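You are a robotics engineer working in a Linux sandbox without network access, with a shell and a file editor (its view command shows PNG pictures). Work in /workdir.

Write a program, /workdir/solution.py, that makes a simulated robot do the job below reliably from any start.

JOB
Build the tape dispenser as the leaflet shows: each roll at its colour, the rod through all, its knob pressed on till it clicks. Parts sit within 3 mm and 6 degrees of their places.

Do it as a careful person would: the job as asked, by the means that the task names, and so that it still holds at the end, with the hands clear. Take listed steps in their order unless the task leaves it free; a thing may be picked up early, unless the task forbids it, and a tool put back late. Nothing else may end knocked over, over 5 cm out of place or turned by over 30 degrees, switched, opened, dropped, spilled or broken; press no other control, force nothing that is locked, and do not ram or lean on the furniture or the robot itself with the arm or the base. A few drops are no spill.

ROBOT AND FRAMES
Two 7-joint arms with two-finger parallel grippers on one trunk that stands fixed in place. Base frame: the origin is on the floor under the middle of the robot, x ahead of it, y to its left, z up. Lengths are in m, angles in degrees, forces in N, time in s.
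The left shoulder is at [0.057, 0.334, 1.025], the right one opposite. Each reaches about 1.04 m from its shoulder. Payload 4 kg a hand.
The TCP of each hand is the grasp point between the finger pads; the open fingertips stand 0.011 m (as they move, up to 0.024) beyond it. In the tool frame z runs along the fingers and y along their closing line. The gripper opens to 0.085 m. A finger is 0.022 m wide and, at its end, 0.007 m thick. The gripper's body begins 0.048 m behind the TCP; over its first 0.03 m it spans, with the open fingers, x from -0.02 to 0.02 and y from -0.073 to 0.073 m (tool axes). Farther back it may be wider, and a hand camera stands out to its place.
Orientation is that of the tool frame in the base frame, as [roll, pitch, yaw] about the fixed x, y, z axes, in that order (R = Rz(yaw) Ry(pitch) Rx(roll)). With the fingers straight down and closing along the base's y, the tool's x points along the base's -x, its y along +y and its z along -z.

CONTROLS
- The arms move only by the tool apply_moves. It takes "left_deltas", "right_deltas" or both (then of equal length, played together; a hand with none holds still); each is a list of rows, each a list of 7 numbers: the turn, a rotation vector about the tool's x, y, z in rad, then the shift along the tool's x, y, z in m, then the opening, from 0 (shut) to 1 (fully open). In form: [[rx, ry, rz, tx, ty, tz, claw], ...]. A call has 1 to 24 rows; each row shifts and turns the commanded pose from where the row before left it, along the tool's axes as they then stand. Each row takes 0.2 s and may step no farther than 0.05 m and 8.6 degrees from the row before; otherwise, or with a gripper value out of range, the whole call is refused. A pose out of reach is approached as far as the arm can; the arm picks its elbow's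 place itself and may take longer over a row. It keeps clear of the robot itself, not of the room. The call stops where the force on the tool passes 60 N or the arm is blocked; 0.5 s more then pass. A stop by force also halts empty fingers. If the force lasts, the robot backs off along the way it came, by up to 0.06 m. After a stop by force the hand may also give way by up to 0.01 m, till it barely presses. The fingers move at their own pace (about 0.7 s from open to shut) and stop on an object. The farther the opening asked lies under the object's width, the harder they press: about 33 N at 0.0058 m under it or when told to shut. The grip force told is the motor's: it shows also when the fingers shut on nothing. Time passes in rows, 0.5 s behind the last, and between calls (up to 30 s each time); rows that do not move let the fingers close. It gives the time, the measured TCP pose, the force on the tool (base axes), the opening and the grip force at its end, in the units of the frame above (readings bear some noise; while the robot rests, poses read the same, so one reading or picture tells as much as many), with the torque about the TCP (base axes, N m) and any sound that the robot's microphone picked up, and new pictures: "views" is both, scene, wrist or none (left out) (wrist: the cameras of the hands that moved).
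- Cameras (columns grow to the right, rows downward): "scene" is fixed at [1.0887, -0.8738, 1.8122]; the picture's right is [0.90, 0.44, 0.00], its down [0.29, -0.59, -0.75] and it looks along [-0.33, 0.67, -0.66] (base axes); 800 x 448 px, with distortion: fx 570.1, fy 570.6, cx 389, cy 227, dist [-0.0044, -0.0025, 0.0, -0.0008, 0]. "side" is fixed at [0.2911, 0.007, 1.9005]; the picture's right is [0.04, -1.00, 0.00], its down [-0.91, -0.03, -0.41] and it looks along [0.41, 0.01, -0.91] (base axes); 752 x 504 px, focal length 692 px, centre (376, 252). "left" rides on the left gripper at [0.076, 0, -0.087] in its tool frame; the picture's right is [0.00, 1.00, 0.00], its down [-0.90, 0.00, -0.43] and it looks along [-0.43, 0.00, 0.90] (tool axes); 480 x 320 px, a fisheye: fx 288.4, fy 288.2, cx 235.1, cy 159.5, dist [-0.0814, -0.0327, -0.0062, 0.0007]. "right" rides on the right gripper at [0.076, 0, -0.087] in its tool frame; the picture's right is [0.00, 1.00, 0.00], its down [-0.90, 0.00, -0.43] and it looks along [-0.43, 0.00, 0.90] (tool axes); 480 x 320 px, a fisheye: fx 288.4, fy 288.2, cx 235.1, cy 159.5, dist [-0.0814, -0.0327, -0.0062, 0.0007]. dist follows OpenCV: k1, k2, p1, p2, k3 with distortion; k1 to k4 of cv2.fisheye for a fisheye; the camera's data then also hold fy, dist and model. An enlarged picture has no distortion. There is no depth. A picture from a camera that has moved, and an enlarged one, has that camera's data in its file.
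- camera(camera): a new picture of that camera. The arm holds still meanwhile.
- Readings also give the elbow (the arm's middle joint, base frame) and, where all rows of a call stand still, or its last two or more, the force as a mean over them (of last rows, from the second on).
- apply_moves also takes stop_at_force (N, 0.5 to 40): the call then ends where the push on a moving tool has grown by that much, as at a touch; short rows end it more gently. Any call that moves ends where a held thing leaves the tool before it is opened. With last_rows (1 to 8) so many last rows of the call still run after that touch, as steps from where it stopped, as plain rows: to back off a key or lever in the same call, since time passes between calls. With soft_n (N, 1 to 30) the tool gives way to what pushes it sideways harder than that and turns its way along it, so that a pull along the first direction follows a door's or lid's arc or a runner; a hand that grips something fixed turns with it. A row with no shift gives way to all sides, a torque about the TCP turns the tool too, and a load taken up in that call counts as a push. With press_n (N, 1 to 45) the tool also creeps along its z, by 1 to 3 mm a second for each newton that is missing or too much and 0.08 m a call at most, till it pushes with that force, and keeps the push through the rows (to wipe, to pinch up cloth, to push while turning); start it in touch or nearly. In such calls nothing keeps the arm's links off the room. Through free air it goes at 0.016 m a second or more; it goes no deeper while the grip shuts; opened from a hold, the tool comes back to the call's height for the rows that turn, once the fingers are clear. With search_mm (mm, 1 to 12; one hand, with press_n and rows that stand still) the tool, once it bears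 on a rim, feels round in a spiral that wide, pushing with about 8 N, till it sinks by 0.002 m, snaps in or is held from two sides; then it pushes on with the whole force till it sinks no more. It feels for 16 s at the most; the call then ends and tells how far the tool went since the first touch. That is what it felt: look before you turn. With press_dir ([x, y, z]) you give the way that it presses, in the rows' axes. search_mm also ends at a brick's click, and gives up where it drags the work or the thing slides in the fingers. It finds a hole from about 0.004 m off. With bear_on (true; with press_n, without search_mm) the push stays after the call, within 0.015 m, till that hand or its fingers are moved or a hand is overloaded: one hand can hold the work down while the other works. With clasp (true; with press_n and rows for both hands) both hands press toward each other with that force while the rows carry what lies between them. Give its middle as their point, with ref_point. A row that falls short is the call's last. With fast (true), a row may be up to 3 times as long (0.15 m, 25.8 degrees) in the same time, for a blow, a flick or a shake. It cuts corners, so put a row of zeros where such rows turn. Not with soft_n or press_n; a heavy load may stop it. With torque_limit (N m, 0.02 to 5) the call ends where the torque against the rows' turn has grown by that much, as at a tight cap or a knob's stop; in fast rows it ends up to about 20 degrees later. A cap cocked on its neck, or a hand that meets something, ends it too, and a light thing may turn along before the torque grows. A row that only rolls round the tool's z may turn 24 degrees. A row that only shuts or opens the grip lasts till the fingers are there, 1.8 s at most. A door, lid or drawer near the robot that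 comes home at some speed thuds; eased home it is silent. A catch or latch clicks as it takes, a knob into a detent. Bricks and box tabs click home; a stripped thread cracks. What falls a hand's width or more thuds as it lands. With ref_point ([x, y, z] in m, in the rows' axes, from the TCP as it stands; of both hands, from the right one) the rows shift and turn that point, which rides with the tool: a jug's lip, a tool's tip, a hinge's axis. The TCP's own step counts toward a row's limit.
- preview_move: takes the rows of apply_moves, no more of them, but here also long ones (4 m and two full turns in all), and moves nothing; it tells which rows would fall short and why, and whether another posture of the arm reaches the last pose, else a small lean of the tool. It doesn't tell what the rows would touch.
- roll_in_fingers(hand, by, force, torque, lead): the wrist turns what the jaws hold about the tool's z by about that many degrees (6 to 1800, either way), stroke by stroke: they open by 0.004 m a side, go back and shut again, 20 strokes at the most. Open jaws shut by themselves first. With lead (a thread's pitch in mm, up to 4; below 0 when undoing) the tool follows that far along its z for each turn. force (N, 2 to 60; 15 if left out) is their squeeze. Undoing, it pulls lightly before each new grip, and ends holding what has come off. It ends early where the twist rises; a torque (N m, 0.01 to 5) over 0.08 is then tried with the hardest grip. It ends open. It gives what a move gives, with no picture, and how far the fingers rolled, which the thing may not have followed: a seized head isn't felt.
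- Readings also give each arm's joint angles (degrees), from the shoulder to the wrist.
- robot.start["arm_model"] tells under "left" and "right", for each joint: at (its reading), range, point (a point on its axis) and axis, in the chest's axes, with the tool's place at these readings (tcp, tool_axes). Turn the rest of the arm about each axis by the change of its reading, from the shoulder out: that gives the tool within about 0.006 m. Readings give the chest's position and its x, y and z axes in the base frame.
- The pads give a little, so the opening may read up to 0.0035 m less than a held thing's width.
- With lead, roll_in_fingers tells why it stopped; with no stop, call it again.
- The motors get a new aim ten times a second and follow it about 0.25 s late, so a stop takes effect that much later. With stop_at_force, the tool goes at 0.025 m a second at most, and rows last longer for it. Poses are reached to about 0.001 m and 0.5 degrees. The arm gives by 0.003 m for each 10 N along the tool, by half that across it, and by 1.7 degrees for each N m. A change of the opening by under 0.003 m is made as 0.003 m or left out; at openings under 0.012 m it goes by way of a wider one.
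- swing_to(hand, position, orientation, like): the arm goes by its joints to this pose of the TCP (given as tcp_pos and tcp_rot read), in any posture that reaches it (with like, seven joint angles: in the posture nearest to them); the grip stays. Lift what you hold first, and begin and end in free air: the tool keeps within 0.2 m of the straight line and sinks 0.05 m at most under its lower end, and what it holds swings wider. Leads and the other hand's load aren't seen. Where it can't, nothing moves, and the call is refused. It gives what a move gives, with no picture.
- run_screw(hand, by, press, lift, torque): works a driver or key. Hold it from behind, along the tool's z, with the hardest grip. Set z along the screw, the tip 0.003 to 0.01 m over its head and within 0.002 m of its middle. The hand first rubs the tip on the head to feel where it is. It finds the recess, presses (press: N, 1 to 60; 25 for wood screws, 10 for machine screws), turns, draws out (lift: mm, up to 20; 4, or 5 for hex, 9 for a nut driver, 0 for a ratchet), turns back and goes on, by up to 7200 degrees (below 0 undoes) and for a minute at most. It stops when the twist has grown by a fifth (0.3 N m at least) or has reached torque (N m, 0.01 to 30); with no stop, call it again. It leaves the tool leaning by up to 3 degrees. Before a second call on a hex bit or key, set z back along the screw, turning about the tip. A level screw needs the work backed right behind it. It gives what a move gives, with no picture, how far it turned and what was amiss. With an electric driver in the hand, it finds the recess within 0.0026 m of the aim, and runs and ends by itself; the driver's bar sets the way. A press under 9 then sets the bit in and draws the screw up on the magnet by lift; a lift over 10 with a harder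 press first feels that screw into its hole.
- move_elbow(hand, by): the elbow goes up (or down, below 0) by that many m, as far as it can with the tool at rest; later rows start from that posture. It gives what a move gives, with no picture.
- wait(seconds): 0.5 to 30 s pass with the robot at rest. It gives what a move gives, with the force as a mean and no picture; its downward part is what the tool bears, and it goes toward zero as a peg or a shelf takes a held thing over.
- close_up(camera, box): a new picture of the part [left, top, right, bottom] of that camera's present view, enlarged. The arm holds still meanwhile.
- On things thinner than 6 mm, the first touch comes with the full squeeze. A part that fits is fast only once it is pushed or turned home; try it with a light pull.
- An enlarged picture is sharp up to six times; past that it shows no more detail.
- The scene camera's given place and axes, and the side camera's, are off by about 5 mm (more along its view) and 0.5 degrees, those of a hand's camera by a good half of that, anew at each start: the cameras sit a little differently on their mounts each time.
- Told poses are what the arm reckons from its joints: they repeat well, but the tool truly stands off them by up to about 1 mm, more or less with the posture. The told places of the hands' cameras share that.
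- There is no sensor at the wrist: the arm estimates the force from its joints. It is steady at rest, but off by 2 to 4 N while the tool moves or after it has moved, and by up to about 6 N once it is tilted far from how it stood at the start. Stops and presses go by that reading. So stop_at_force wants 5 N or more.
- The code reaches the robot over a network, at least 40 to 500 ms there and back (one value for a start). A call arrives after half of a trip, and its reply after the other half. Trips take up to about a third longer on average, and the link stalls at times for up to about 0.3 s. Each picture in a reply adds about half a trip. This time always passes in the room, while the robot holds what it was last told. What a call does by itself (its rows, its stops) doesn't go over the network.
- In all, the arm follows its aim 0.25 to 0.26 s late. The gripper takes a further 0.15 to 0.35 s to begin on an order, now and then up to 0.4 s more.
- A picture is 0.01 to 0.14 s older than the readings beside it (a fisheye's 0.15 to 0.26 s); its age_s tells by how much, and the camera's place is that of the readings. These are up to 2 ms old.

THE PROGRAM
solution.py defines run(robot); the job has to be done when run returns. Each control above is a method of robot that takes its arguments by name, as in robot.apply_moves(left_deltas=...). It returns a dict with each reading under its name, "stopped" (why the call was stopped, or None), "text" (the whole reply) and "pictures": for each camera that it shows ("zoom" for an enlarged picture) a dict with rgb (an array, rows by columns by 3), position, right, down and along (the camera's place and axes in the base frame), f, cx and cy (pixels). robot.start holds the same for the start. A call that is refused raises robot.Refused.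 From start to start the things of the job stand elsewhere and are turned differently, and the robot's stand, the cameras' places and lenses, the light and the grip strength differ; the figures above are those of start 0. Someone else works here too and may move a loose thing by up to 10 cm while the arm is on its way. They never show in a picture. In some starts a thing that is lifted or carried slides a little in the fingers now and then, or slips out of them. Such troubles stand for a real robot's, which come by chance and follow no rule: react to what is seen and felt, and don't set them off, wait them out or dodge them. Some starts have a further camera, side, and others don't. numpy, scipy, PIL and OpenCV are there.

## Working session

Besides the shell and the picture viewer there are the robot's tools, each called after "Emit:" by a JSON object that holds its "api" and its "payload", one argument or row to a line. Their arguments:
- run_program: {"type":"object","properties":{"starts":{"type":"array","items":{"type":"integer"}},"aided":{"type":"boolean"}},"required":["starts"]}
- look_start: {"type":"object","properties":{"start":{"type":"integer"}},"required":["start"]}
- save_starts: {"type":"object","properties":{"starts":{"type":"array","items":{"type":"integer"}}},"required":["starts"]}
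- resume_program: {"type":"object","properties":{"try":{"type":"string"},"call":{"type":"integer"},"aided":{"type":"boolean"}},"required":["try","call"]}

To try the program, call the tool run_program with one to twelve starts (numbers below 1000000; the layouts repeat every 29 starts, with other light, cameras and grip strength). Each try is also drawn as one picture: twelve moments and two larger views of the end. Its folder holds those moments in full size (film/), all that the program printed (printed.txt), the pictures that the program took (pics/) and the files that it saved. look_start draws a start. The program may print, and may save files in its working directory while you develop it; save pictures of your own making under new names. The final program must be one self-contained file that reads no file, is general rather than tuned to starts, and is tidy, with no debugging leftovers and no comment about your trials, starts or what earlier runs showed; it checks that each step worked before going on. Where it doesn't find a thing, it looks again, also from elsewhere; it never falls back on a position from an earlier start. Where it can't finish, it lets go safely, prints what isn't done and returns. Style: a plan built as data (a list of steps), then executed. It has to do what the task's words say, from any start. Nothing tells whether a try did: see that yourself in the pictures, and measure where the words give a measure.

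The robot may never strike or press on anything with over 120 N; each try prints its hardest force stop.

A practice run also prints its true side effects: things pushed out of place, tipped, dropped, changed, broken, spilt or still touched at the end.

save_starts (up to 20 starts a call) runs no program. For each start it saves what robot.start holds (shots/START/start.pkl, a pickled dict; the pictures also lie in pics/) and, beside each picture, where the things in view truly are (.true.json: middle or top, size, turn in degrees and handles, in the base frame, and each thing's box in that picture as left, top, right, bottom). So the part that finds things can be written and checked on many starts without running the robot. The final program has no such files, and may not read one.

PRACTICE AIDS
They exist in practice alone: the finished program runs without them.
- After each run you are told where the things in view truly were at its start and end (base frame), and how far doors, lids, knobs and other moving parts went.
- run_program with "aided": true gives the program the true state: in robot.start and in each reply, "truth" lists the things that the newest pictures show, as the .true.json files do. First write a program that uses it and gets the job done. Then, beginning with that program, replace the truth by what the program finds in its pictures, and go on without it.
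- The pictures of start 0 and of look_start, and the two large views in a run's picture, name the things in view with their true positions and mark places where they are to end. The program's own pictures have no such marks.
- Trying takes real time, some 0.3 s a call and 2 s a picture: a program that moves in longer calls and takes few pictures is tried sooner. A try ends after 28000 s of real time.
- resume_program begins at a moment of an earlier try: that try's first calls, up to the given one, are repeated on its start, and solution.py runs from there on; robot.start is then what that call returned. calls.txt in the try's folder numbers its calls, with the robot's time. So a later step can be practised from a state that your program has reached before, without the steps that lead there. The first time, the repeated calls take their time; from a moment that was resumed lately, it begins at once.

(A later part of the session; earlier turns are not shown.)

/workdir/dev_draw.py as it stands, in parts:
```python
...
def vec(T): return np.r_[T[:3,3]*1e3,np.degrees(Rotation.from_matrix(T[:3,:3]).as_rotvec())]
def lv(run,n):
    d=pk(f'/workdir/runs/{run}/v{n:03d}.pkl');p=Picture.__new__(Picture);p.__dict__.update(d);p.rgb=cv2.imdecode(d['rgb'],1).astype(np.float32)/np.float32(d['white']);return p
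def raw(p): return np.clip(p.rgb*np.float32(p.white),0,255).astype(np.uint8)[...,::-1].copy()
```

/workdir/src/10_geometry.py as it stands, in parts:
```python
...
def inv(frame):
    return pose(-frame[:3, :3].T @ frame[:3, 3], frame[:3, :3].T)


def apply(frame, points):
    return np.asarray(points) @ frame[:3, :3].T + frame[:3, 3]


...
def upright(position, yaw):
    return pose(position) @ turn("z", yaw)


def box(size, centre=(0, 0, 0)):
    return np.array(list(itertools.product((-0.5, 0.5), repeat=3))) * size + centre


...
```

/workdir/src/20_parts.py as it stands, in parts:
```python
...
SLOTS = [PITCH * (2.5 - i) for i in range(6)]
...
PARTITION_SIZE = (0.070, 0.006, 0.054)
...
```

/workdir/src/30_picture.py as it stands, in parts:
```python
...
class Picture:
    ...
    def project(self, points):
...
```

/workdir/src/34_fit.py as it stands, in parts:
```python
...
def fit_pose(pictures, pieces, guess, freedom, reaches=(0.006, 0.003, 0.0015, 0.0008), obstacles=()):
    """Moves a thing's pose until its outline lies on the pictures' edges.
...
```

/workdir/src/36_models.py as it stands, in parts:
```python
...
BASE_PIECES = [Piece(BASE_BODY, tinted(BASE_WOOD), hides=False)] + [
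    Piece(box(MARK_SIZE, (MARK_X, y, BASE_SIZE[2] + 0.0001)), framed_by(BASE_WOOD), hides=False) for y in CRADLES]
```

```bash
cd /workdir && cat src/34_fit.py src/36_models.py src/50_hand.py
```

```text
# ---------------------------------------------------------------- fitting outlines to pictures

@dataclass
class Piece:
    """A convex piece of a thing, and how an edge of it looks: edge(inside colour, outside colour)."""
    vertices: np.ndarray
    edge: object
    wanted: object = None
    hides: bool = True


@dataclass
class Fit:
    frame: np.ndarray
    share: float      # part of the outline in view on which an edge was found
    count: int


def outline(vertices, eye, spacing):
    """Points on the silhouette of a convex piece as seen from the eye, with their tangents."""
    along = unit(vertices.mean(0) - eye)
    across = unit(np.cross(along, np.eye(3)[np.argmin(abs(along))]))
    local = (vertices - eye) @ np.column_stack([across, np.cross(along, across), along])
    flat = local[:, :2] / np.maximum(local[:, 2:], 1e-3)
    ring = cv2.convexHull(np.float32(flat * 1000), returnPoints=False).ravel()
    starts, sides = vertices[ring], vertices[np.roll(ring, -1)] - vertices[ring]
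    seen = np.linalg.norm(flat[np.roll(ring, -1)] - flat[ring], axis=1) * local[:, 2].mean()
    ends = np.cumsum(seen)
    places = np.arange(spacing / 2, ends[-1], spacing)
    side = np.searchsorted(ends, places)
    part = 1 - (ends[side] - places) / seen[side]
    return starts[side] + sides[side] * part[:, None], unit(sides[side])


def hidden(points, eye, vertices, grown=0.0):
    """Which points lie behind or inside a convex solid, as seen from the eye."""
    planes = ConvexHull(vertices).equations
    near = planes[:, :3] @ eye + planes[:, 3] - grown
    far = points @ planes[:, :3].T + planes[:, 3] - grown
    with np.errstate(divide="ignore", invalid="ignore"):
        cut = near / (near - far)
    enter = np.where((near > 0) & (far <= 0), cut, 0).max(1)
    leave = np.where((near <= 0) & (far > 0), cut, 1).min(1)
    return ~((near > 0) & (far > 0)).any(1) & (enter < leave)


def find_edges(picture, pixels, normals, edge, reach):
    """The best edge within reach (pixels) along each outward normal: its offset, and whether there is one."""
    step = max(reach / 14, 0.7)
    offsets = np.arange(-np.ceil(reach / step) - 4, np.ceil(reach / step) + 5) * step
    lines = pixels[:, None] + normals[:, None] * offsets[:, None]
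    tangents = normals[:, None, ::-1] * (1, -1)
    colours = np.mean([sample(picture.rgb, lines + tangents * k) for k in (-2, -1, 0, 1, 2)], axis=0)
    inside = (colours[:, :-8] + colours[:, 1:-7]) / 2
    outside = (colours[:, 7:-1] + colours[:, 8:]) / 2
    change = outside - inside
    steep = np.linalg.norm(colours[:, 5:-3] - colours[:, 3:-5], axis=2)
    sharp = steep / (np.linalg.norm(change, axis=2) + 0.05)
    score = edge(inside, outside) * np.clip(sharp, 0, 1)
    best = np.argmax(score * (1 - 0.35 * (offsets[4:-4] / offsets[-5])**2), axis=1)
    rows = np.arange(len(pixels))[:, None]
    window = best[:, None] + np.arange(1, 7)
    rise = np.einsum("nkc,nc->nk", np.diff(colours, axis=1)[rows, window], change[rows[:, 0], best])
    rise = np.maximum(rise, 0)**2 + 1e-12
    found = ((offsets[window] + step / 2) * rise).sum(1) / rise.sum(1)
    return found, score[rows[:, 0], best] > 0.12


def edge_matches(picture, pieces, frame, reach, obstacles):
    """For the outline points in view (in the thing's frame): normal, edge position along it, and validity."""
    eye = apply(inv(frame), picture.eye)
    solids = [apply(inv(frame), vertices) for vertices in obstacles]
    matches = []
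    for piece in pieces:
        middle = apply(frame, piece.vertices.mean(0))
        scale = picture.pixels_per_metre(middle)
        points, tangents = outline(piece.vertices, eye, max(0.0012, 3 / scale))
        pixels = picture.project(apply(frame, points))
        keep = picture.shows(pixels, 5)
        if piece.wanted:
            keep &= piece.wanted(points)
        for other in pieces:
            if other is not piece and other.hides:
                keep &= ~hidden(points, eye, other.vertices, -0.0003)
        for vertices in solids:
            keep &= ~hidden(points, eye, vertices, 0.001)
        if not keep.any():
            continue
        points, tangents, pixels = points[keep], tangents[keep], pixels[keep]
        normals = unit(picture.project(apply(frame, points + 1e-4 * tangents)) - pixels)[:, ::-1] * (1, -1)
        inward = picture.project(apply(frame, points + 0.01 * (piece.vertices.mean(0) - points))) - pixels
        normals *= -np.sign((normals * inward).sum(1, keepdims=True))
        offsets, valid = find_edges(picture, pixels, normals, piece.edge, max(reach * scale, 1.5))
        matches.append((points, normals, (pixels * normals).sum(1) + offsets, valid))
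    return [np.concatenate(column) for column in zip(*matches)] if matches else None


def fit_pose(pictures, pieces, guess, freedom, reaches=(0.006, 0.003, 0.0015, 0.0008), obstacles=()):
    """Moves a thing's pose until its outline lies on the pictures' edges.

    freedom: how far it may be off the guess, along (m) and about (degrees) its own x, y and z."""
    spread = np.r_[freedom[:3], np.radians(freedom[3:])]
    free = spread > 0

    def placed(values):
        vector = np.zeros(6)
        vector[free] = values * spread[free]
        return guess @ twist(vector)

    def misses(values, matches):
        frame = placed(values)
        return np.concatenate([((picture.project(apply(frame, points)) * normals).sum(1) - edges) / scale
                               for picture, scale, points, normals, edges, _ in matches])

    values, valid, errors = np.zeros(free.sum()), np.zeros(0, bool), np.zeros(0)
    for reach in reaches:
        frame, matches = placed(values), []
        for picture in pictures:
            match = edge_matches(picture, pieces, frame, reach, obstacles)
            if match:
                matches.append((picture, picture.pixels_per_metre(frame[:3, 3]), *match))
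        valid = np.concatenate([match[-1] for match in matches] + [np.zeros(0, bool)])
        if valid.sum() < 8:
            return Fit(guess, 0.0, 0)
        noise = reach / 4

        def cost(values):
            scaled = misses(values, matches)[valid] / noise
            return np.r_[np.sign(scaled) * np.sqrt(np.log1p(scaled**2)), values]

        values = least_squares(cost, values, diff_step=None, max_nfev=25).x
        errors = abs(misses(values, matches))
    tolerance = max(0.0005, 1.2 / min(match[1] for match in matches))
    good = valid & (errors < tolerance)
    return Fit(placed(values), good.mean(), int(good.sum()))


def pad_pieces(width):
    """The two finger pads of the fully open gripper, in the tool frame."""
    half, tip, corner, thick, length = 0.011, 0.011, 0.005, 0.0066, 0.0375
    face = width / 2 + 0.0001
    arc = np.linspace(0, np.pi / 2, 8)
    rounding = np.c_[half - corner + corner * np.cos(arc), tip - corner + corner * np.sin(arc)]
    profile = np.vstack([rounding, rounding * (-1, 1), [(half, tip - length), (-half, tip - length)]])

    def against_background(points):
        x, y, z = points.T
        inner = (x < 0.005) & (abs(y) < face + 0.0015) & ((z > tip - length + 0.001) | (x < 0.0002 - half))
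        return inner | (z > tip - 0.009)

    return [Piece(np.vstack([np.insert(profile, 1, side * (face + depth), axis=1) for depth in (0, thick)]),
                  darker, against_background) for side in (1, -1)]


BASE_BODY = box((BASE_SIZE[0], BASE_SIZE[1], BASE_SIZE[2] - 0.001), (0, 0, BASE_SIZE[2] / 2 + 0.0005))
BASE_PIECES = [Piece(BASE_BODY, tinted(BASE_WOOD), hides=False)] + [
    Piece(box(MARK_SIZE, (MARK_X, y, BASE_SIZE[2] + 0.0001)), framed_by(BASE_WOOD), hides=False) for y in CRADLES]


# ---------------------------------------------------------------- the hands

class Trouble(Exception):
    """A step did not work out."""


class Hand:
    NATURAL = np.array([0.0, 40.0, 0.0, 90.0, 0.0, 40.0, 0.0])

    def __init__(self, robot, name):
        self.robot, self.name = robot, name
        self.side = 1 if name == "left" else -1
        self.model = robot.start["arm_model"][name]
        self.chest = pose(robot.start["chest position"], np.array(robot.start["chest axes"]).T)
        self.shoulder = apply(self.chest, self.model["point"][1])
        self.mount, self.white = MOUNT, (128, 128, 128)
        self.read(robot.start)
        self.aim = self.tcp.copy()
        self.opening = min(self.width, OPEN)

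    def read(self, reply):
        turned = Rotation.from_euler("xyz", reply[f"{self.name}_tcp_rot"], degrees=True)
        self.tcp = pose(reply[f"{self.name}_tcp_pos"], turned.as_matrix())
        self.force = np.array(reply[f"{self.name}_contact_force"])
        self.width = reply[f"{self.name}_grip_width"]
        self.joints = np.array(reply[f"{self.name}_joint angles"])
        self.reply = reply

    # ---- kinematics

    def tool_at(self, joints):
        frame = self.chest
        for angle, zero, point, axis in zip(joints, self.model["at"], self.model["point"], self.model["axis"]):
            rotation = Rotation.from_rotvec(np.radians(angle - zero) * np.array(axis)).as_matrix()
            frame = frame @ pose(point - rotation @ point, rotation)
        return frame @ pose(self.model["tcp"], np.array(self.model["tool_axes"]).T)

    def posture_for(self, target):
        """Joint angles that reach the target with the elbow up and the wrist unwound."""
        def misses(joints):
            tool = self.tool_at(joints)
            return np.r_[1000 * (tool[:3, 3] - target[:3, 3]), 200 * rotation_between(tool, target),
                         (joints - self.NATURAL) * (0.002, 0.002, 0.02, 0.002, 0.005, 0.002, 0.002)]
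        return least_squares(misses, self.NATURAL, bounds=np.array(self.model["range"]).T, max_nfev=60).x

    def stretch(self, target):
        """How far the wrist is from the shoulder at this pose."""
        return np.linalg.norm(apply(target, (0, 0, -WRIST_LENGTH)) - self.shoulder)

    # ---- moving

    def rows(self, target, step=0.04, count=1):
        """Rows that lead from the commanded pose straight to the target."""
        distance, angle = gap(self.aim, target)
        count = max(count, int(np.ceil(max(distance / step, angle / 7))))
        spin, way = rotation_between(self.aim, target) / count, (target[:3, 3] - self.aim[:3, 3]) / count
        rows = []
        for i in range(count):
            axes = self.aim[:3, :3] @ Rotation.from_rotvec(spin * i).as_matrix()
            rows.append([*map(float, spin), *map(float, axes.T @ way), self.opening / OPEN])
        return rows

    def still(self, count=1):
        return [[0.0] * 6 + [self.opening / OPEN]] * count

    def play(self, rows, **options):
        """Plays rows; tells why they were stopped, if they were."""
        for first in range(0, len(rows), 24):
            self.read(self.robot.apply_moves(**{f"{self.name}_deltas": rows[first:first + 24]}, **options))
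            if self.reply["stopped"]:
                return self.reply["stopped"]
        return None

    def move(self, target, step=0.04, settle=1, touch=None):
        """Moves straight to the target. With touch (N) it stops there and tells so."""
        options = {"stop_at_force": touch} if touch else {}
        stopped = self.play(self.rows(target, step) + self.still(settle), **options)
        distance, angle = gap(self.tcp, target)
        arrived = not stopped and distance < 0.004 and angle < 1.5
        self.aim = target.copy() if arrived else self.tcp.copy()
        return arrived

    def swing(self, target):
        orientation = Rotation.from_matrix(target[:3, :3]).as_euler("xyz", degrees=True)
        self.read(self.robot.swing_to(hand=self.name, position=target[:3, 3].tolist(), orientation=orientation.tolist(),
                                      like=self.posture_for(target).tolist()))
        self.aim = target.copy() if gap(self.tcp, target)[0] < 0.004 else self.tcp.copy()

    def grip(self, opening):
        self.opening = opening
        self.play(self.still())
        return self.width

    # ---- looking

    def look(self, points=None, margin=8):
        """A picture from the hand's camera; with points, enlarged to the part that shows them."""
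        frame = self.tcp @ self.mount
        if points is None:
            return Picture(self.robot.camera(camera=self.name)["pictures"][self.name], frame, self.white)
        whole = Picture(self.robot.start["pictures"][self.name], frame)
        pixels = whole.project(points)
        low = np.clip(pixels.min(0) - margin, 0, whole.size - 40)
        high = np.clip(pixels.max(0) + margin, low + 40, whole.size)
        reply = self.robot.close_up(camera=self.name, box=[int(v) for v in (*low, *high)])
        return Picture(reply["pictures"]["zoom"], frame, self.white)

    def calibrate(self):
        """Takes the white balance from the table and the camera's true mount from the open fingers."""
        rgb = self.robot.camera(camera=self.name)["pictures"][self.name]["rgb"]
        self.white = np.median(rgb[20:240].reshape(-1, 3), axis=0)
        pads = pad_pieces(self.width)
        pictures = [self.look(apply(self.tcp, pad.vertices), 18) for pad in pads]
        fit = fit_pose(pictures, pads, self.tcp, (0.004, 0.004, 0.004, 0.4, 0.4, 0.4),
                       (0.008, 0.007, 0.004, 0.002, 0.001, 0.0005, 0.0003))
        self.mount = inv(fit.frame) @ self.tcp @ self.mount
        return fit.share
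```

```bash
cd /workdir && cat dev_tail.py exp3.py dev_src.py dev_draw.py dev_shape.py show.py dev_load.py; ls runs/007_start0 | head -100
```

```text
# ======== development only
import pickle
np.set_printoptions(precision=2,suppress=True,linewidth=200)
LOG=open('log.txt','w')
def log(*a):
    print(*a,file=LOG);LOG.flush()
def vec(T): return np.r_[T[:3,3]*1e3,np.degrees(Rotation.from_matrix(T[:3,:3]).as_rotvec())]
TRUTH=[[]]
class Spy:
    def __init__(s,r): s._r=r;s.start=r.start;s.Refused=r.Refused;s.n=0;TRUTH[0]=r.start.get('truth') or []
    def __getattr__(s,k):
        def f(**a):
            s.n+=1
            try: d=getattr(s._r,k)(**a)
            except s.Refused as e:
                log(f'#{s.n} {k} REFUSED',e);raise
            if d.get('truth'): TRUTH[0]=d['truth']
            if k in('apply_moves','swing_to','move_elbow','wait'):
                hs=[h for h in('left','right') if h+'_deltas' in a or a.get('hand')==h]
                extra=[l for l in d['text'].split('\n') if not l.startswith(('time','left','right','chest'))]
                for h in hs: log(f'  #{s.n} t{d["time"]} {k[:5]} {h[0]} p',np.array(d[h+'_tcp_pos'])*1e3,'F',d[h+'_contact_force'],'w',d[h+'_grip_width'],'q',np.round(d[h+'_joint angles']).astype(int),*extra)
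            return d
        return f
NP=[0];_look=Hand.look
def look(self,*a,**k):
    p=_look(self,*a,**k);NP[0]+=1
    d=dict(p.__dict__);d['rgb']=cv2.imencode('.png',np.round(p.rgb*np.float32(self.white)).astype(np.uint8))[1];d.update(white=self.white,truth=TRUTH[0],tcp=self.tcp,width=self.width,hand=self.name)
    pickle.dump(d,open(f'v{NP[0]:03d}.pkl','wb'));log(f'  #{self.robot.n} pic v{NP[0]:03d} {self.name}');return p
Hand.look=look
def truth(name): return [t for t in TRUTH[0] if t['name']==name]
def lean(p): return turn('y',-p)
def run(robot):
    robot=Spy(robot);T0=list(TRUTH[0])
    L,R=Hand(robot,'left'),Hand(robot,'right')
    home={h:pose((0.6,0.3*h.side,1.0))@lean(25)@CAMERA_AHEAD for h in(L,R)}
    for h in(L,R):
        h.swing(home[h]);h.move(home[h]);log('calib',h.calibrate(),vec(inv(MOUNT)@h.mount));h.look()
    get=lambda n:sorted([t for t in T0 if t['name']==n],key=lambda t:t['centre'][1])
    b=get('dispenser base')[0];B=upright(np.array(b['centre'])-[0,0,0.012],b['yaw']+90)
    def base(h):
        nonlocal B
        f=fit_pose([h.look(apply(B,BASE_BODY))],BASE_PIECES,B,(0.003,0.003,0.002,0,0,1));B=f.frame;log('base',vec(B),f.share)
    def pick_pitch(h,fn):
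        for p in range(20,60,5):
            if max(h.stretch(T) for T in fn(p))<0.69: break
        log('pitch',p);return p
    for t,y in zip(get('partition'),SLOTS[::-1]):
        P=upright(t['centre'],t['yaw']+90)
        G=lambda p:shift(0.005,0,0.005)@lean(p)@CAMERA_AHEAD@shift(z=-FINGERTIP)
        S=lambda z:B@shift(0,y,z+0.027)
        p=pick_pitch(L,lambda p:[P@G(p),shift(z=0.08)@S(0.005)@G(p)])
        L.opening=0.024
        L.move(shift(z=0.06)@P@G(p));L.look(apply(P,box((0.08,0.06,0.06))))
        L.move(P@G(p),0.02);L.grip(0);L.move(shift(z=0.09)@P@G(p),0.025)
        L.look(apply(shift(z=0.09)@P,box(PARTITION_SIZE)))
        L.move(S(0.095)@shift(-0.05)@G(p));base(L);log(truth('partition'))
        L.move(S(0.03)@G(p),0.02);L.move(S(0.002)@G(p),0.005,touch=6);log('depth',vec(inv(B)@L.tcp@inv(G(p))))
        L.grip(0.016);L.move(shift(z=0.07)@L.aim,0.025);L.look();log([(t['centre'],t['yaw'],t['tilt']) for t in truth('partition')])
    L.opening=OPEN
    for Tt in (B@shift(0,0.16,0.075)@turn('z',-90)@lean(60)@CAMERA_AHEAD,):
        L.move(shift(z=0.1)@Tt);L.move(Tt);base(L);L.look(apply(B,box((0.08,0.02,0.06),(0,SLOTS[0],0.035))))
    L.move(shift(z=0.1)@L.aim);L.move(home[L])
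    rolls=get('satin roll')[::-1]
    for k,y in zip((3,0,4,2,1),CRADLES):
        t=rolls[k];P=upright(t['centre'],t['yaw']+90)
        G=lambda p:shift(0.004,0,0.016+0.006*np.sin(np.radians(p))+0.005*(1-np.cos(np.radians(p))))@lean(p)@CAMERA_AHEAD@shift(z=-FINGERTIP)
        S=lambda z:B@shift(0,y,z)
        p=pick_pitch(R,lambda p:[P@G(p),shift(z=0.06)@S(0.045)@G(p)])
        R.opening=0.036
        R.move(shift(z=0.06)@P@G(p));R.look(apply(P,box((0.08,0.06,0.06))))
        R.move(P@G(p),0.02);R.grip(0);R.move(shift(z=0.09)@P@G(p),0.025)
        R.look(apply(shift(z=0.09)@P,box((0.056,0.02,0.056))))
        R.move(S(0.125)@shift(-0.05)@G(p));base(R)
        R.move(S(0.10)@G(p),0.02);R.move(S(0.04)@G(p),0.005,touch=6);log('depth',vec(inv(B)@R.tcp@inv(G(p))))
        R.grip(0.027);R.move(shift(z=0.07)@R.aim,0.025);R.look();log([(t['centre'],t['yaw'],t['tilt']) for t in truth('satin roll')])
    R.opening=OPEN
    t=get('steel rod')[0];P=upright(t['centre'],t['yaw']-180)
    for Tt in (P@shift(-0.04,0,0.12)@lean(25)@CAMERA_AHEAD,P@shift(-0.02,-0.1,0.06)@turn('z',0)@lean(45)@CAMERA_AHEAD,P@shift(0,-0.1,0.06)@turn('z',-90)@CAMERA_AHEAD):
        R.move(Tt);R.look(apply(P,box((0.03,0.23,0.03))));R.look(apply(P,box((0.03,0.04,0.03),(0,-0.095,0))));R.look(apply(P,box((0.02,0.04,0.02),(0,0.095,0))))
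    t=get('rod knob')[0];P=upright(t['centre'],t['yaw'])
    for Tt in (P@shift(-0.02,0,0.06)@lean(25)@CAMERA_AHEAD,P@shift(0,-0.03,0.05)@turn('z',-90)@CAMERA_AHEAD,P@shift(0,0.03,0.05)@turn('z',90)@CAMERA_AHEAD):
        L.move(shift(z=0.03)@Tt);L.move(Tt);L.look(apply(P,box((0.03,0.03,0.03))))
import glob,pickle,numpy as np
for f in sorted(glob.glob('/workdir/src/[0-9]*.py')): exec(compile(open(f).read(),f,'exec'))
np.set_printoptions(precision=3,suppress=True,linewidth=200)
def pk(f): return pickle.load(open(f,'rb'))
from dev_src import *
def draw(picture,pieces,frame,obstacles=(),reach=0.001,up=1,img=None,gain=128):
    if img is None:
        img=np.clip(picture.rgb*gain,0,255).astype(np.uint8)[...,::-1].copy()
        if up!=1: img=cv2.resize(img,None,fx=up,fy=up,interpolation=cv2.INTER_CUBIC)
    m=edge_matches(picture,pieces,frame,reach,obstacles)
    if m:
        pts,n,e,v=m;px=picture.project(apply(frame,pts));d=e-(px*n).sum(1);sc=picture.pixels_per_metre(frame[:3,3])
        for p,dd,vv in zip(px,d,v):
            c=(0,0,255) if not vv else (0,255,0) if abs(dd)<max(0.0005*sc,1.2) else (255,0,255)
            cv2.circle(img,tuple(int(round(x*16)) for x in (p+.5)*up-.5),16,c,-1,cv2.LINE_AA,4)
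    return img
def sheet(ims,cols,name='tmp/a.png',labels=None):
    h=max(i.shape[0] for i in ims); w=max(i.shape[1] for i in ims)
    ims=[cv2.copyMakeBorder(i,0,h-i.shape[0],0,w-i.shape[1],0) for i in ims]
    if labels:
        for i,l in zip(ims,labels): cv2.putText(i,str(l),(3,14),0,0.5,(0,255,255),1)
    while len(ims)%cols: ims.append(np.zeros((h,w,3),np.uint8))
    cv2.imwrite('/workdir/'+name,np.vstack([np.hstack(ims[i:i+cols]) for i in range(0,len(ims),cols)]))
def vec(T): return np.r_[T[:3,3]*1e3,np.degrees(Rotation.from_matrix(T[:3,:3]).as_rotvec())]
def lv(run,n):
    d=pk(f'/workdir/runs/{run}/v{n:03d}.pkl');p=Picture.__new__(Picture);p.__dict__.update(d);p.rgb=cv2.imdecode(d['rgb'],1).astype(np.float32)/np.float32(d['white']);return p
def raw(p): return np.clip(p.rgb*np.float32(p.white),0,255).astype(np.uint8)[...,::-1].copy()
from dev_draw import *
def refine_shape(make,P,mask,data,freedom,iters=2,reach=(0.005,0.003,0.0015,0.0008),wprior=0.3,ereach=0.0008):
    """data: list of (pictures, guess[, obstacles]); returns P, fits"""
    free=np.array(freedom)>0;spread=np.r_[freedom[:3],np.radians(freedom[3:])];nf=free.sum();mask=np.array(mask,float);n=len(P)
    for it in range(iters):
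        fits=[fit_pose(d[0],make(P),d[1],freedom,reach,d[2] if len(d)>2 else ()) for d in data]
        obs=[]
        for d,f in zip(data,fits):
            o=[];pcs=make(P)
            for pic in d[0]:
                for j,pc in enumerate(pcs):
                    others=[apply(f.frame,q.vertices) for q in pcs if q is not pc and q.hides]
                    m=edge_matches(pic,[pc],f.frame,ereach,list(d[2] if len(d)>2 else ())+([] if not pc.hides else others))
                    if m is None: continue
                    pts,nn,e,v=m;px=pic.project(apply(f.frame,pts));px=px+nn*(e-(px*nn).sum(1))[:,None];o.append((pic,j,px[v]))
            obs.append(o)
        def res(x):
            pcs=make(P+x[:n]*1e-3*mask);r=[]
            for k,(f,o) in enumerate(zip(fits,obs)):
                v=np.zeros(6);v[free]=x[n+nf*k:n+nf*(k+1)]*spread[free];F=f.frame@twist(v)
                for pic,j,px in o:
                    E=ConvexHull(pic.project(apply(F,pcs[j].vertices))).equations
                    r.append((px@E[:,:2].T+E[:,2]).max(1)/0.5)
            return np.concatenate(r+[x[:n]*wprior,x[n:]])
        r=least_squares(res,np.zeros(n+nf*len(data)),loss='cauchy',max_nfev=10)
        P=P+r.x[:n]*1e-3*mask;print(P*1e3,'med px',np.median(abs(r.fun))*0.5)
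    return P,[fit_pose(d[0],make(P),d[1],freedom,reach,d[2] if len(d)>2 else ()) for d in data]
def chroma(c):
    l=np.log(c+0.02);return np.stack([l[...,0]-l[...,1],l[...,2]-l[...,1]],-1)
def like(c,ref,r=0.5): return np.clip(1-np.linalg.norm(chroma(c)-ref,axis=-1)/r,0,1)
WOOD=(0.25,-0.5)
def woodin(i,o): return np.clip(like(i,WOOD)-like(o,WOOD),0,1)
def woodout(i,o): return woodin(o,i)
import sys
from dev_draw import *
run=sys.argv[1];cols=int(sys.argv[2]);ns=[int(x) for x in sys.argv[3:]]
sheet([raw(lv(run,n)) for n in ns],cols,labels=ns)
import pickle, json, glob, numpy as np
def load(s):
    d=pickle.load(open(f'/workdir/shots/{s}/start.pkl','rb'))
    th={}
    best=None
    for f in glob.glob(f'/workdir/shots/{s}/pics/*.true.json'):
        t=json.load(open(f))['things']
        for x in t:
            th[(x['name'],tuple(x['centre']))]=x
    return d,list(th.values())
calls.txt
film
film.png
log.txt
pics
printed.txt
solution.py
v001.pkl
v002.pkl
v003.pkl
v004.pkl
v005.pkl
v006.pkl
v007.pkl
v008.pkl
v009.pkl
v010.pkl
v011.pkl
v012.pkl
v013.pkl
v014.pkl
v015.pkl
v016.pkl
v017.pkl
v018.pkl
v019.pkl
v020.pkl
v021.pkl
v022.pkl
v023.pkl
v024.pkl
v025.pkl
v026.pkl
v027.pkl
v028.pkl
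v029.pkl
v030.pkl
v031.pkl
v032.pkl
v033.pkl
v034.pkl
v035.pkl
v036.pkl
v037.pkl
v038.pkl
v039.pkl
v040.pkl
v041.pkl
v042.pkl
v043.pkl
v044.pkl
v045.pkl
v046.pkl
v047.pkl
v048.pkl
v049.pkl
v050.pkl
v051.pkl
v052.pkl
v053.pkl
v054.pkl
v055.pkl
v056.pkl
v057.pkl
v058.pkl
v059.pkl
v060.pkl
v061.pkl
v062.pkl
v063.pkl
v064.pkl
```

View /workdir/runs/007_start0/film.png

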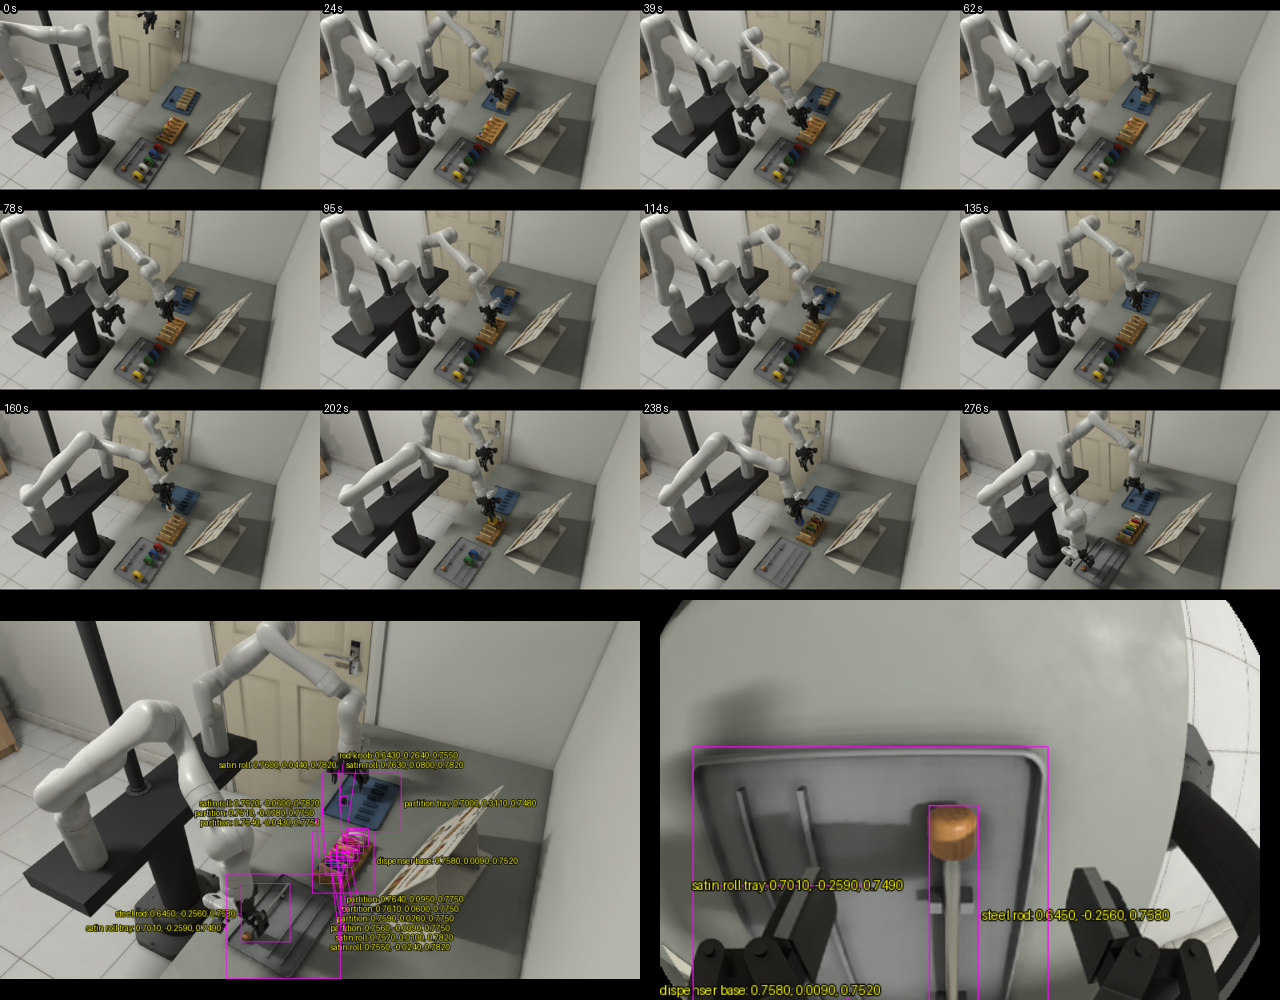

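```bash
cd /workdir && python3 show.py 007_start0 4 53 54 55 56 57 58 59 60 61 62 63 64 && grep -n "pic v" runs/007_start0/log.txt | tr '\n' ' ' | cut -c1-1800
```

```text
3:  #4 pic v001 left 4:  #5 pic v002 left 6:  #6 pic v003 left 9:  #10 pic v004 right 10:  #11 pic v005 right 12:  #12 pic v006 right 15:  #14 pic v007 left 19:  #18 pic v008 left 21:  #20 pic v009 left 29:  #25 pic v010 left 33:  #27 pic v011 left 37:  #31 pic v012 left 39:  #33 pic v013 left 47:  #38 pic v014 left 51:  #40 pic v015 left 55:  #44 pic v016 left 57:  #46 pic v017 left 65:  #51 pic v018 left 69:  #53 pic v019 left 73:  #57 pic v020 left 75:  #59 pic v021 left 83:  #64 pic v022 left 87:  #66 pic v023 left 91:  #70 pic v024 left 93:  #72 pic v025 left 101:  #77 pic v026 left 105:  #79 pic v027 left 109:  #83 pic v028 left 111:  #85 pic v029 left 119:  #90 pic v030 left 123:  #93 pic v031 left 125:  #94 pic v032 left 130:  #98 pic v033 right 134:  #102 pic v034 right 136:  #104 pic v035 right 143:  #109 pic v036 right 147:  #111 pic v037 right 151:  #115 pic v038 right 153:  #117 pic v039 right 160:  #122 pic v040 right 164:  #124 pic v041 right 168:  #128 pic v042 right 170:  #130 pic v043 right 177:  #135 pic v044 right 181:  #137 pic v045 right 185:  #141 pic v046 right 187:  #143 pic v047 right 194:  #148 pic v048 right 198:  #150 pic v049 right 202:  #154 pic v050 right 204:  #156 pic v051 right 211:  #161 pic v052 right 214:  #163 pic v053 right 215:  #164 pic v054 right 216:  #165 pic v055 right 218:  #167 pic v056 right 219:  #168 pic v057 right 220:  #169 pic v058 right 222:  #171 pic v059 right 223:  #172 pic v060 right 224:  #173 pic v061 right 227:  #176 pic v062 left 230:  #179 pic v063 left 234:  #183 pic v064 left 
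```

View /workdir/tmp/a.png

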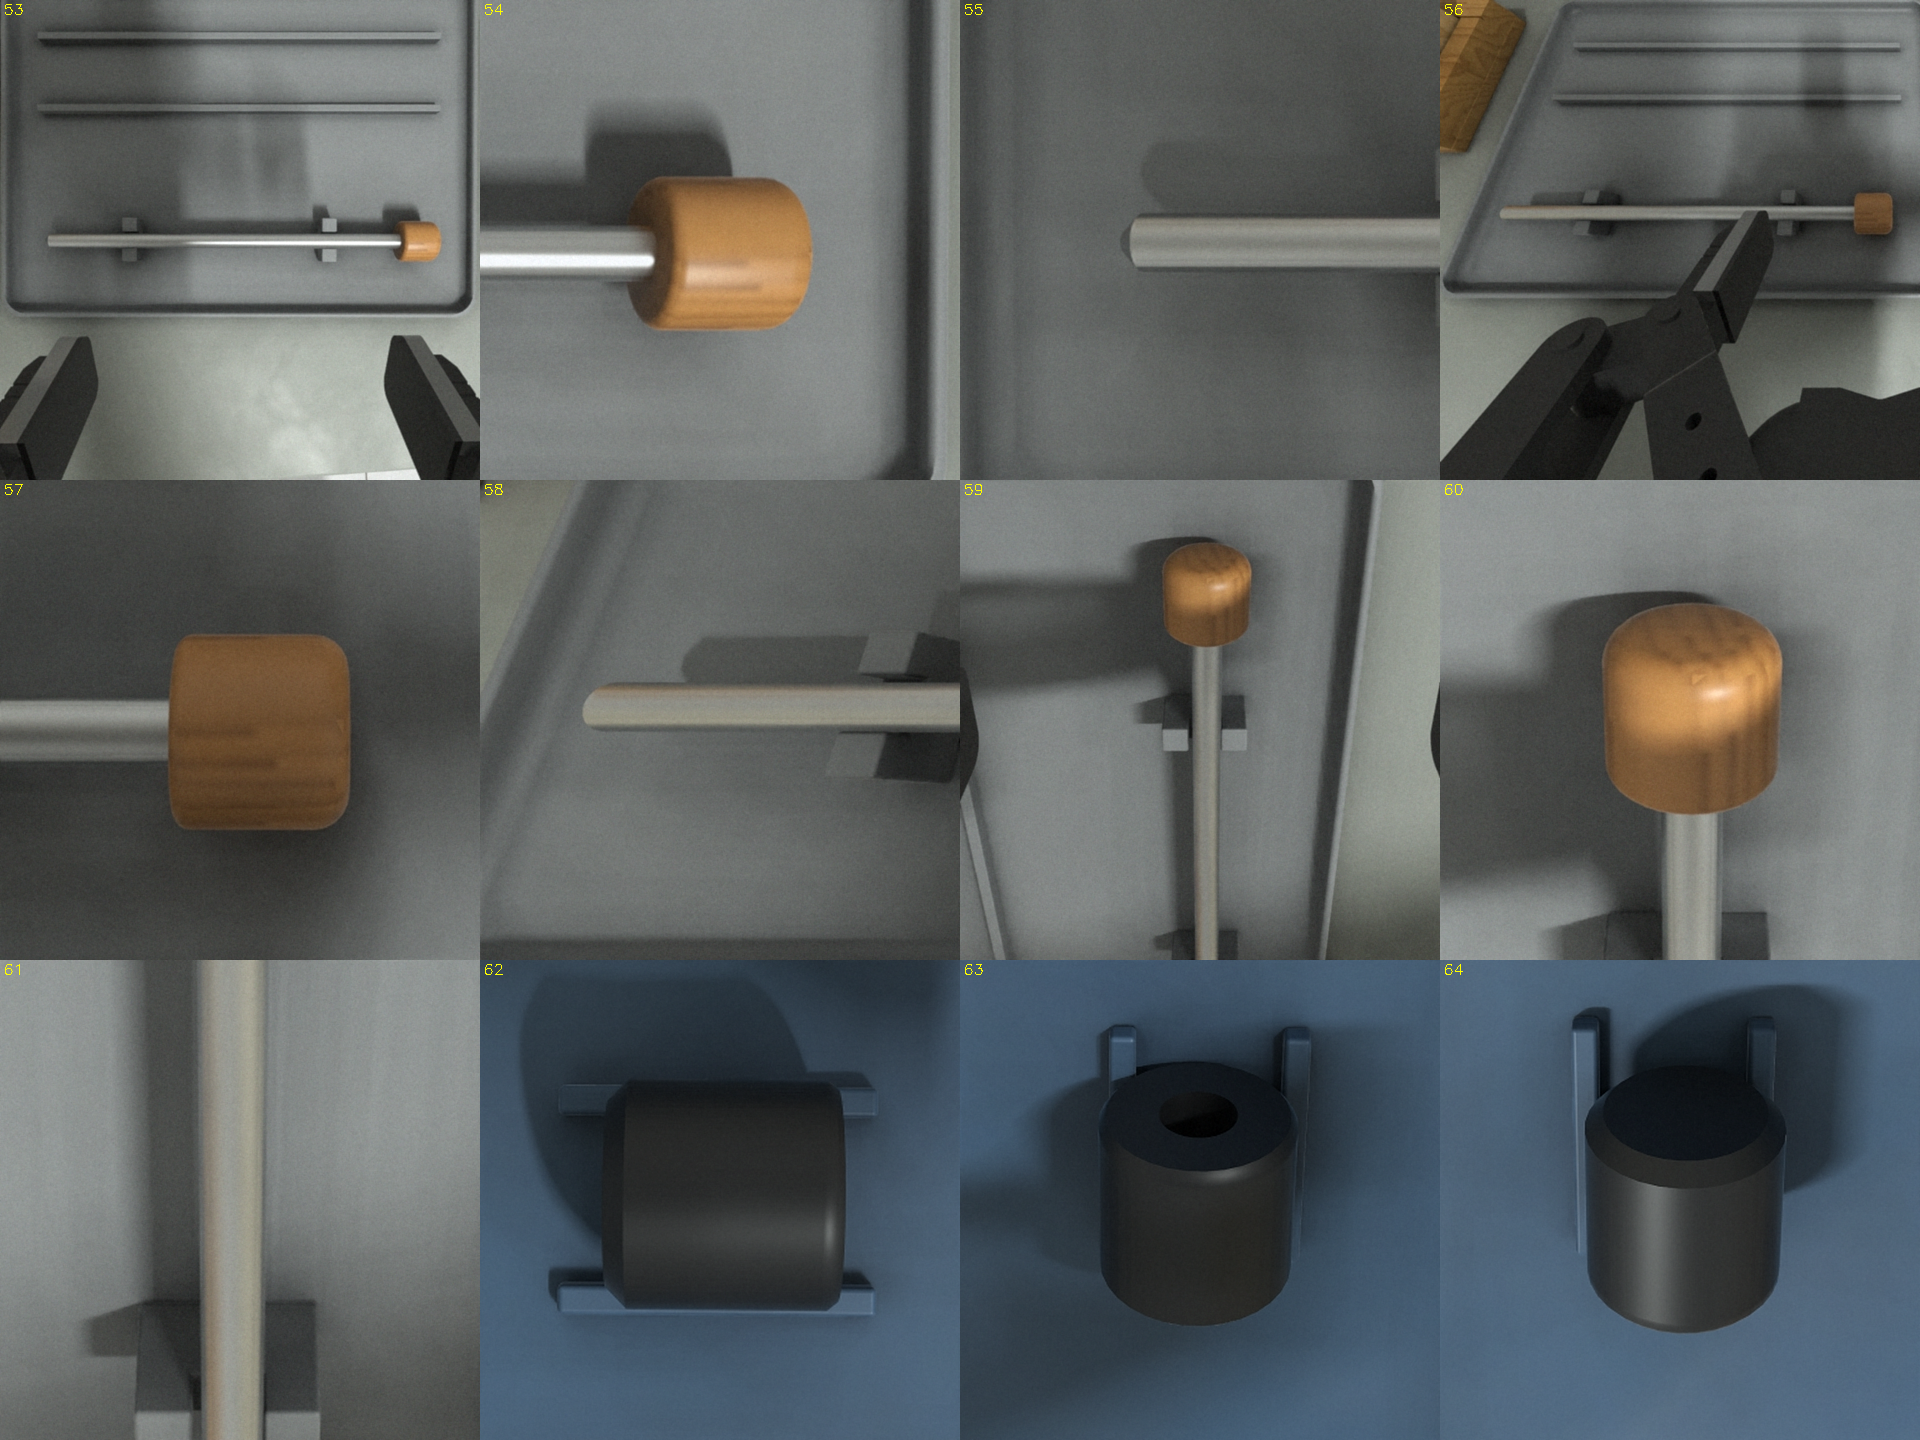

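```bash
cd /workdir && python3 show.py 007_start0 4 7 8 9 10 31 32 33 34 35 36 51 52
```

```text
(no output)
```

View /workdir/tmp/a.png

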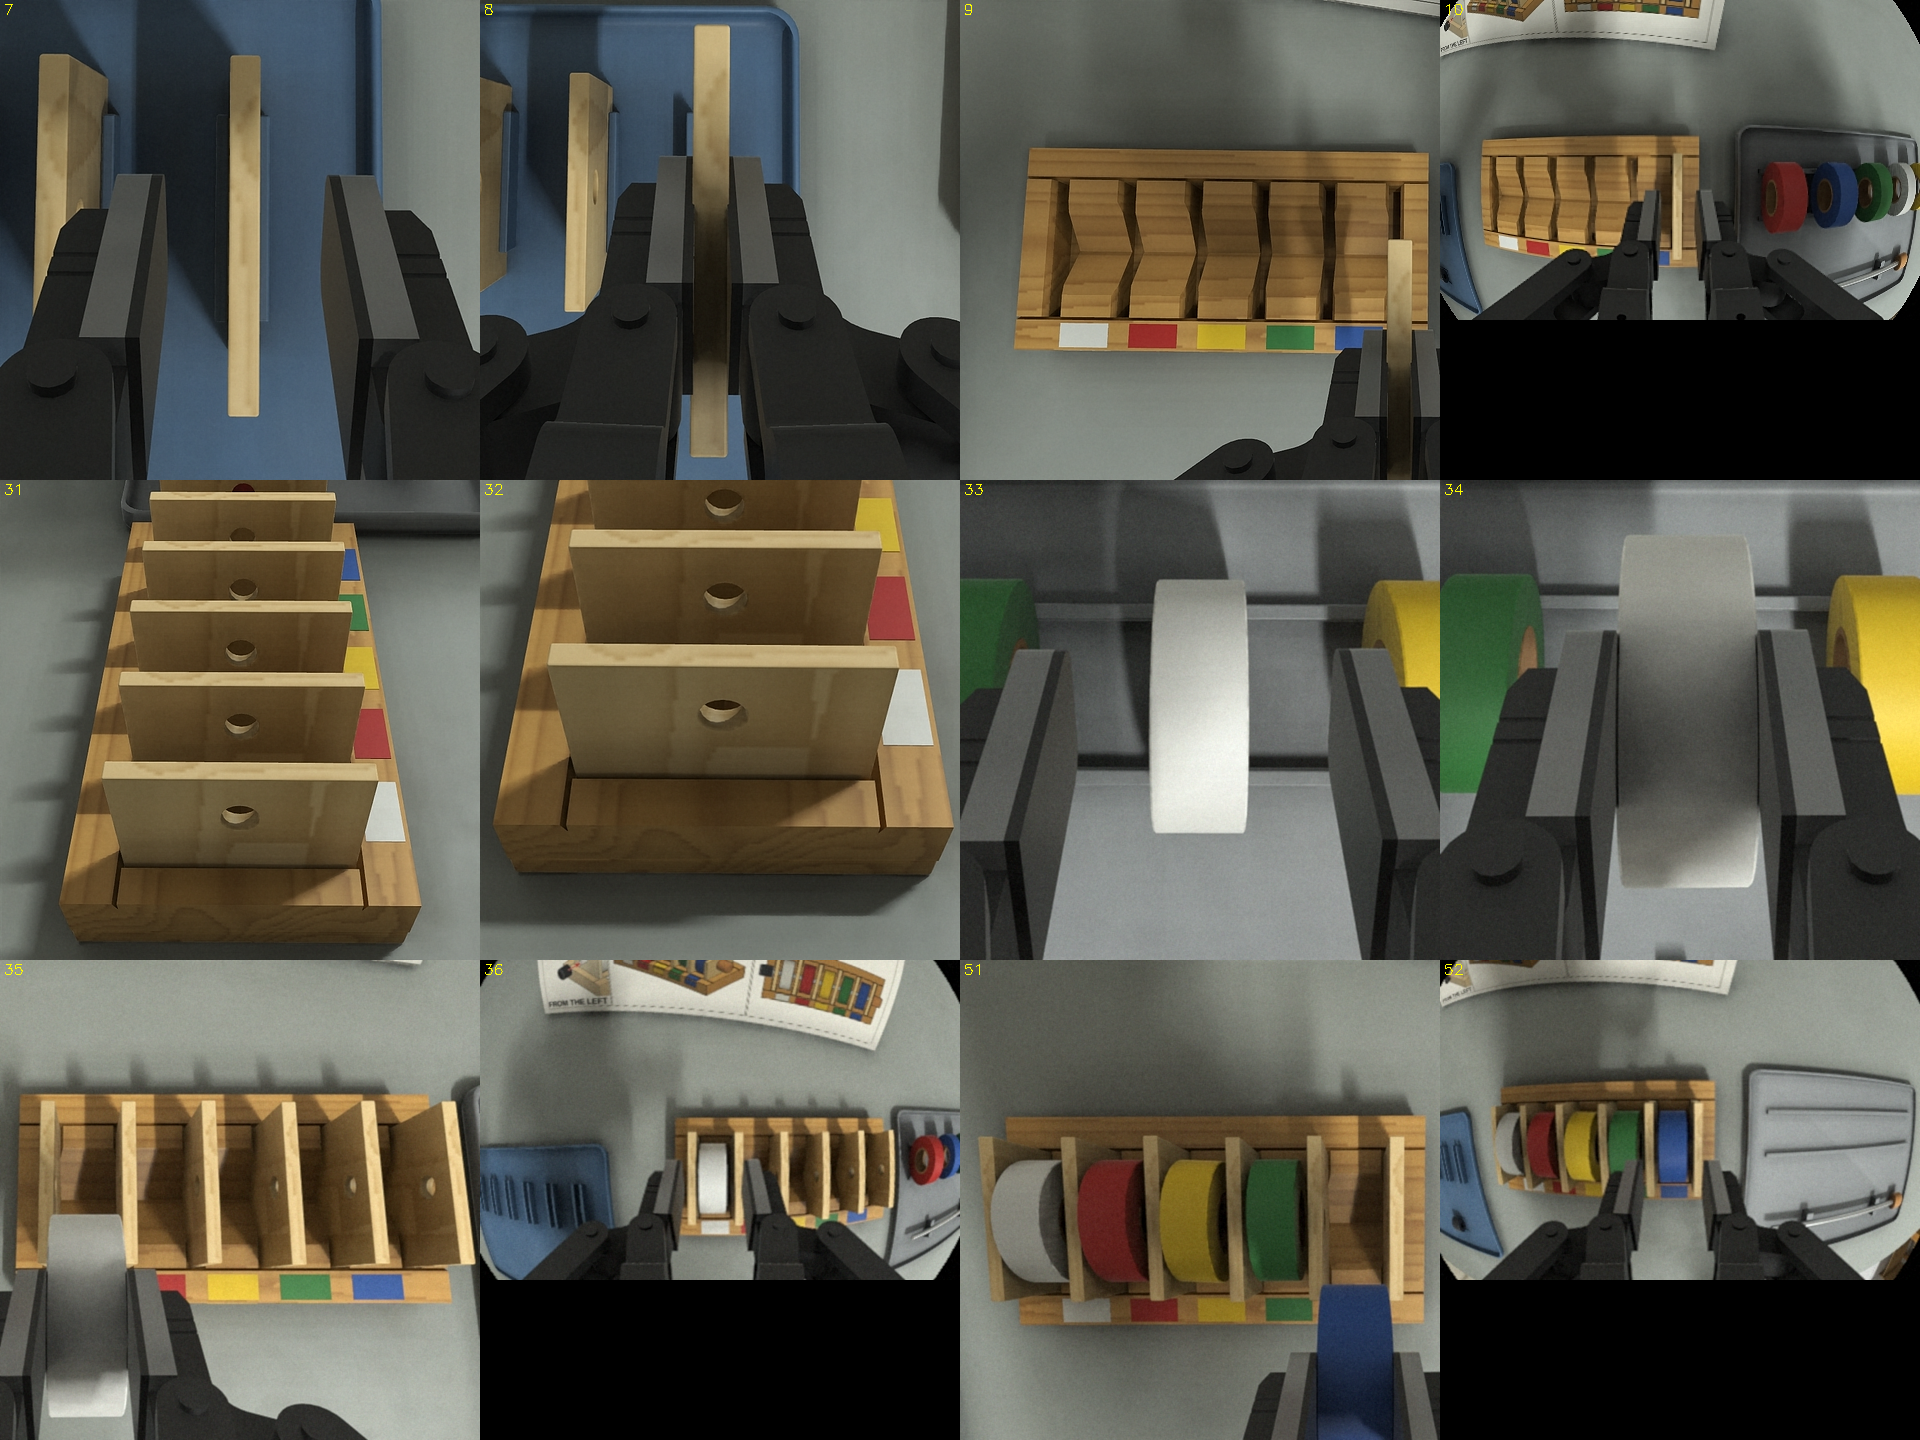

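```bash
cd /workdir && cat > t_hole.py <<'E'
from dev_shape import *
run='007_start0'
p31,p32=lv(run,31),lv(run,32)
b=[t for t in p31.truth if t['name']=='dispenser base'][0];print(b)
B=upright(np.array(b['centre'])-[0,0,.012],b['yaw']+90)
parts=[apply(B,box(PARTITION_SIZE,(0,y,0.035))) for y in SLOTS]
f=fit_pose([p31,p32],BASE_PIECES,B,(0.003,0.003,0.002,0,0,1),obstacles=parts);print(vec(f.frame),f.share);B=f.frame
img=cv2.resize(raw(p32),None,fx=3,fy=3,interpolation=cv2.INTER_CUBIC)
def back(p,px,B,y):
    d=np.r_[(np.array(px)-p.centre)/p.focal,1];d=inv(B)[:3,:3]@p.frame[:3,:3]@d;e=apply(inv(B),p.eye);return (e+d*(y-e[1])/d[1])*1e3
a=np.linspace(0,2*np.pi,40)
for y in SLOTS[:3]:
    for P in (np.c_[0.005*np.cos(a),0*a+y+.003,0.005*np.sin(a)+0.048],):
        for q in p32.project(apply(B,P)): cv2.circle(img,tuple(np.int32(((q+.5)*3-.5)*16)),12,(0,255,0),-1,cv2.LINE_AA,4)
    for q in p32.project(apply(B,box(PARTITION_SIZE,(0,y,0.035)))): cv2.circle(img,tuple(np.int32(((q+.5)*3-.5)*16)),24,(0,0,255),-1,cv2.LINE_AA,4)
cv2.imwrite('tmp/a.png',img[100:1000,100:1400])
E
python3 t_hole.py
```

```text
{'name': 'dispenser base', 'centre': [0.757, 0.008, 0.752], 'size': [0.208, 0.104, 0.024], 'yaw': -94.0, 'tilt': 0, 'foot_top_z': [0.74, 0.764]}
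[756.75    8.336 740.092   0.      0.     -4.265] 0.9776286353467561
```

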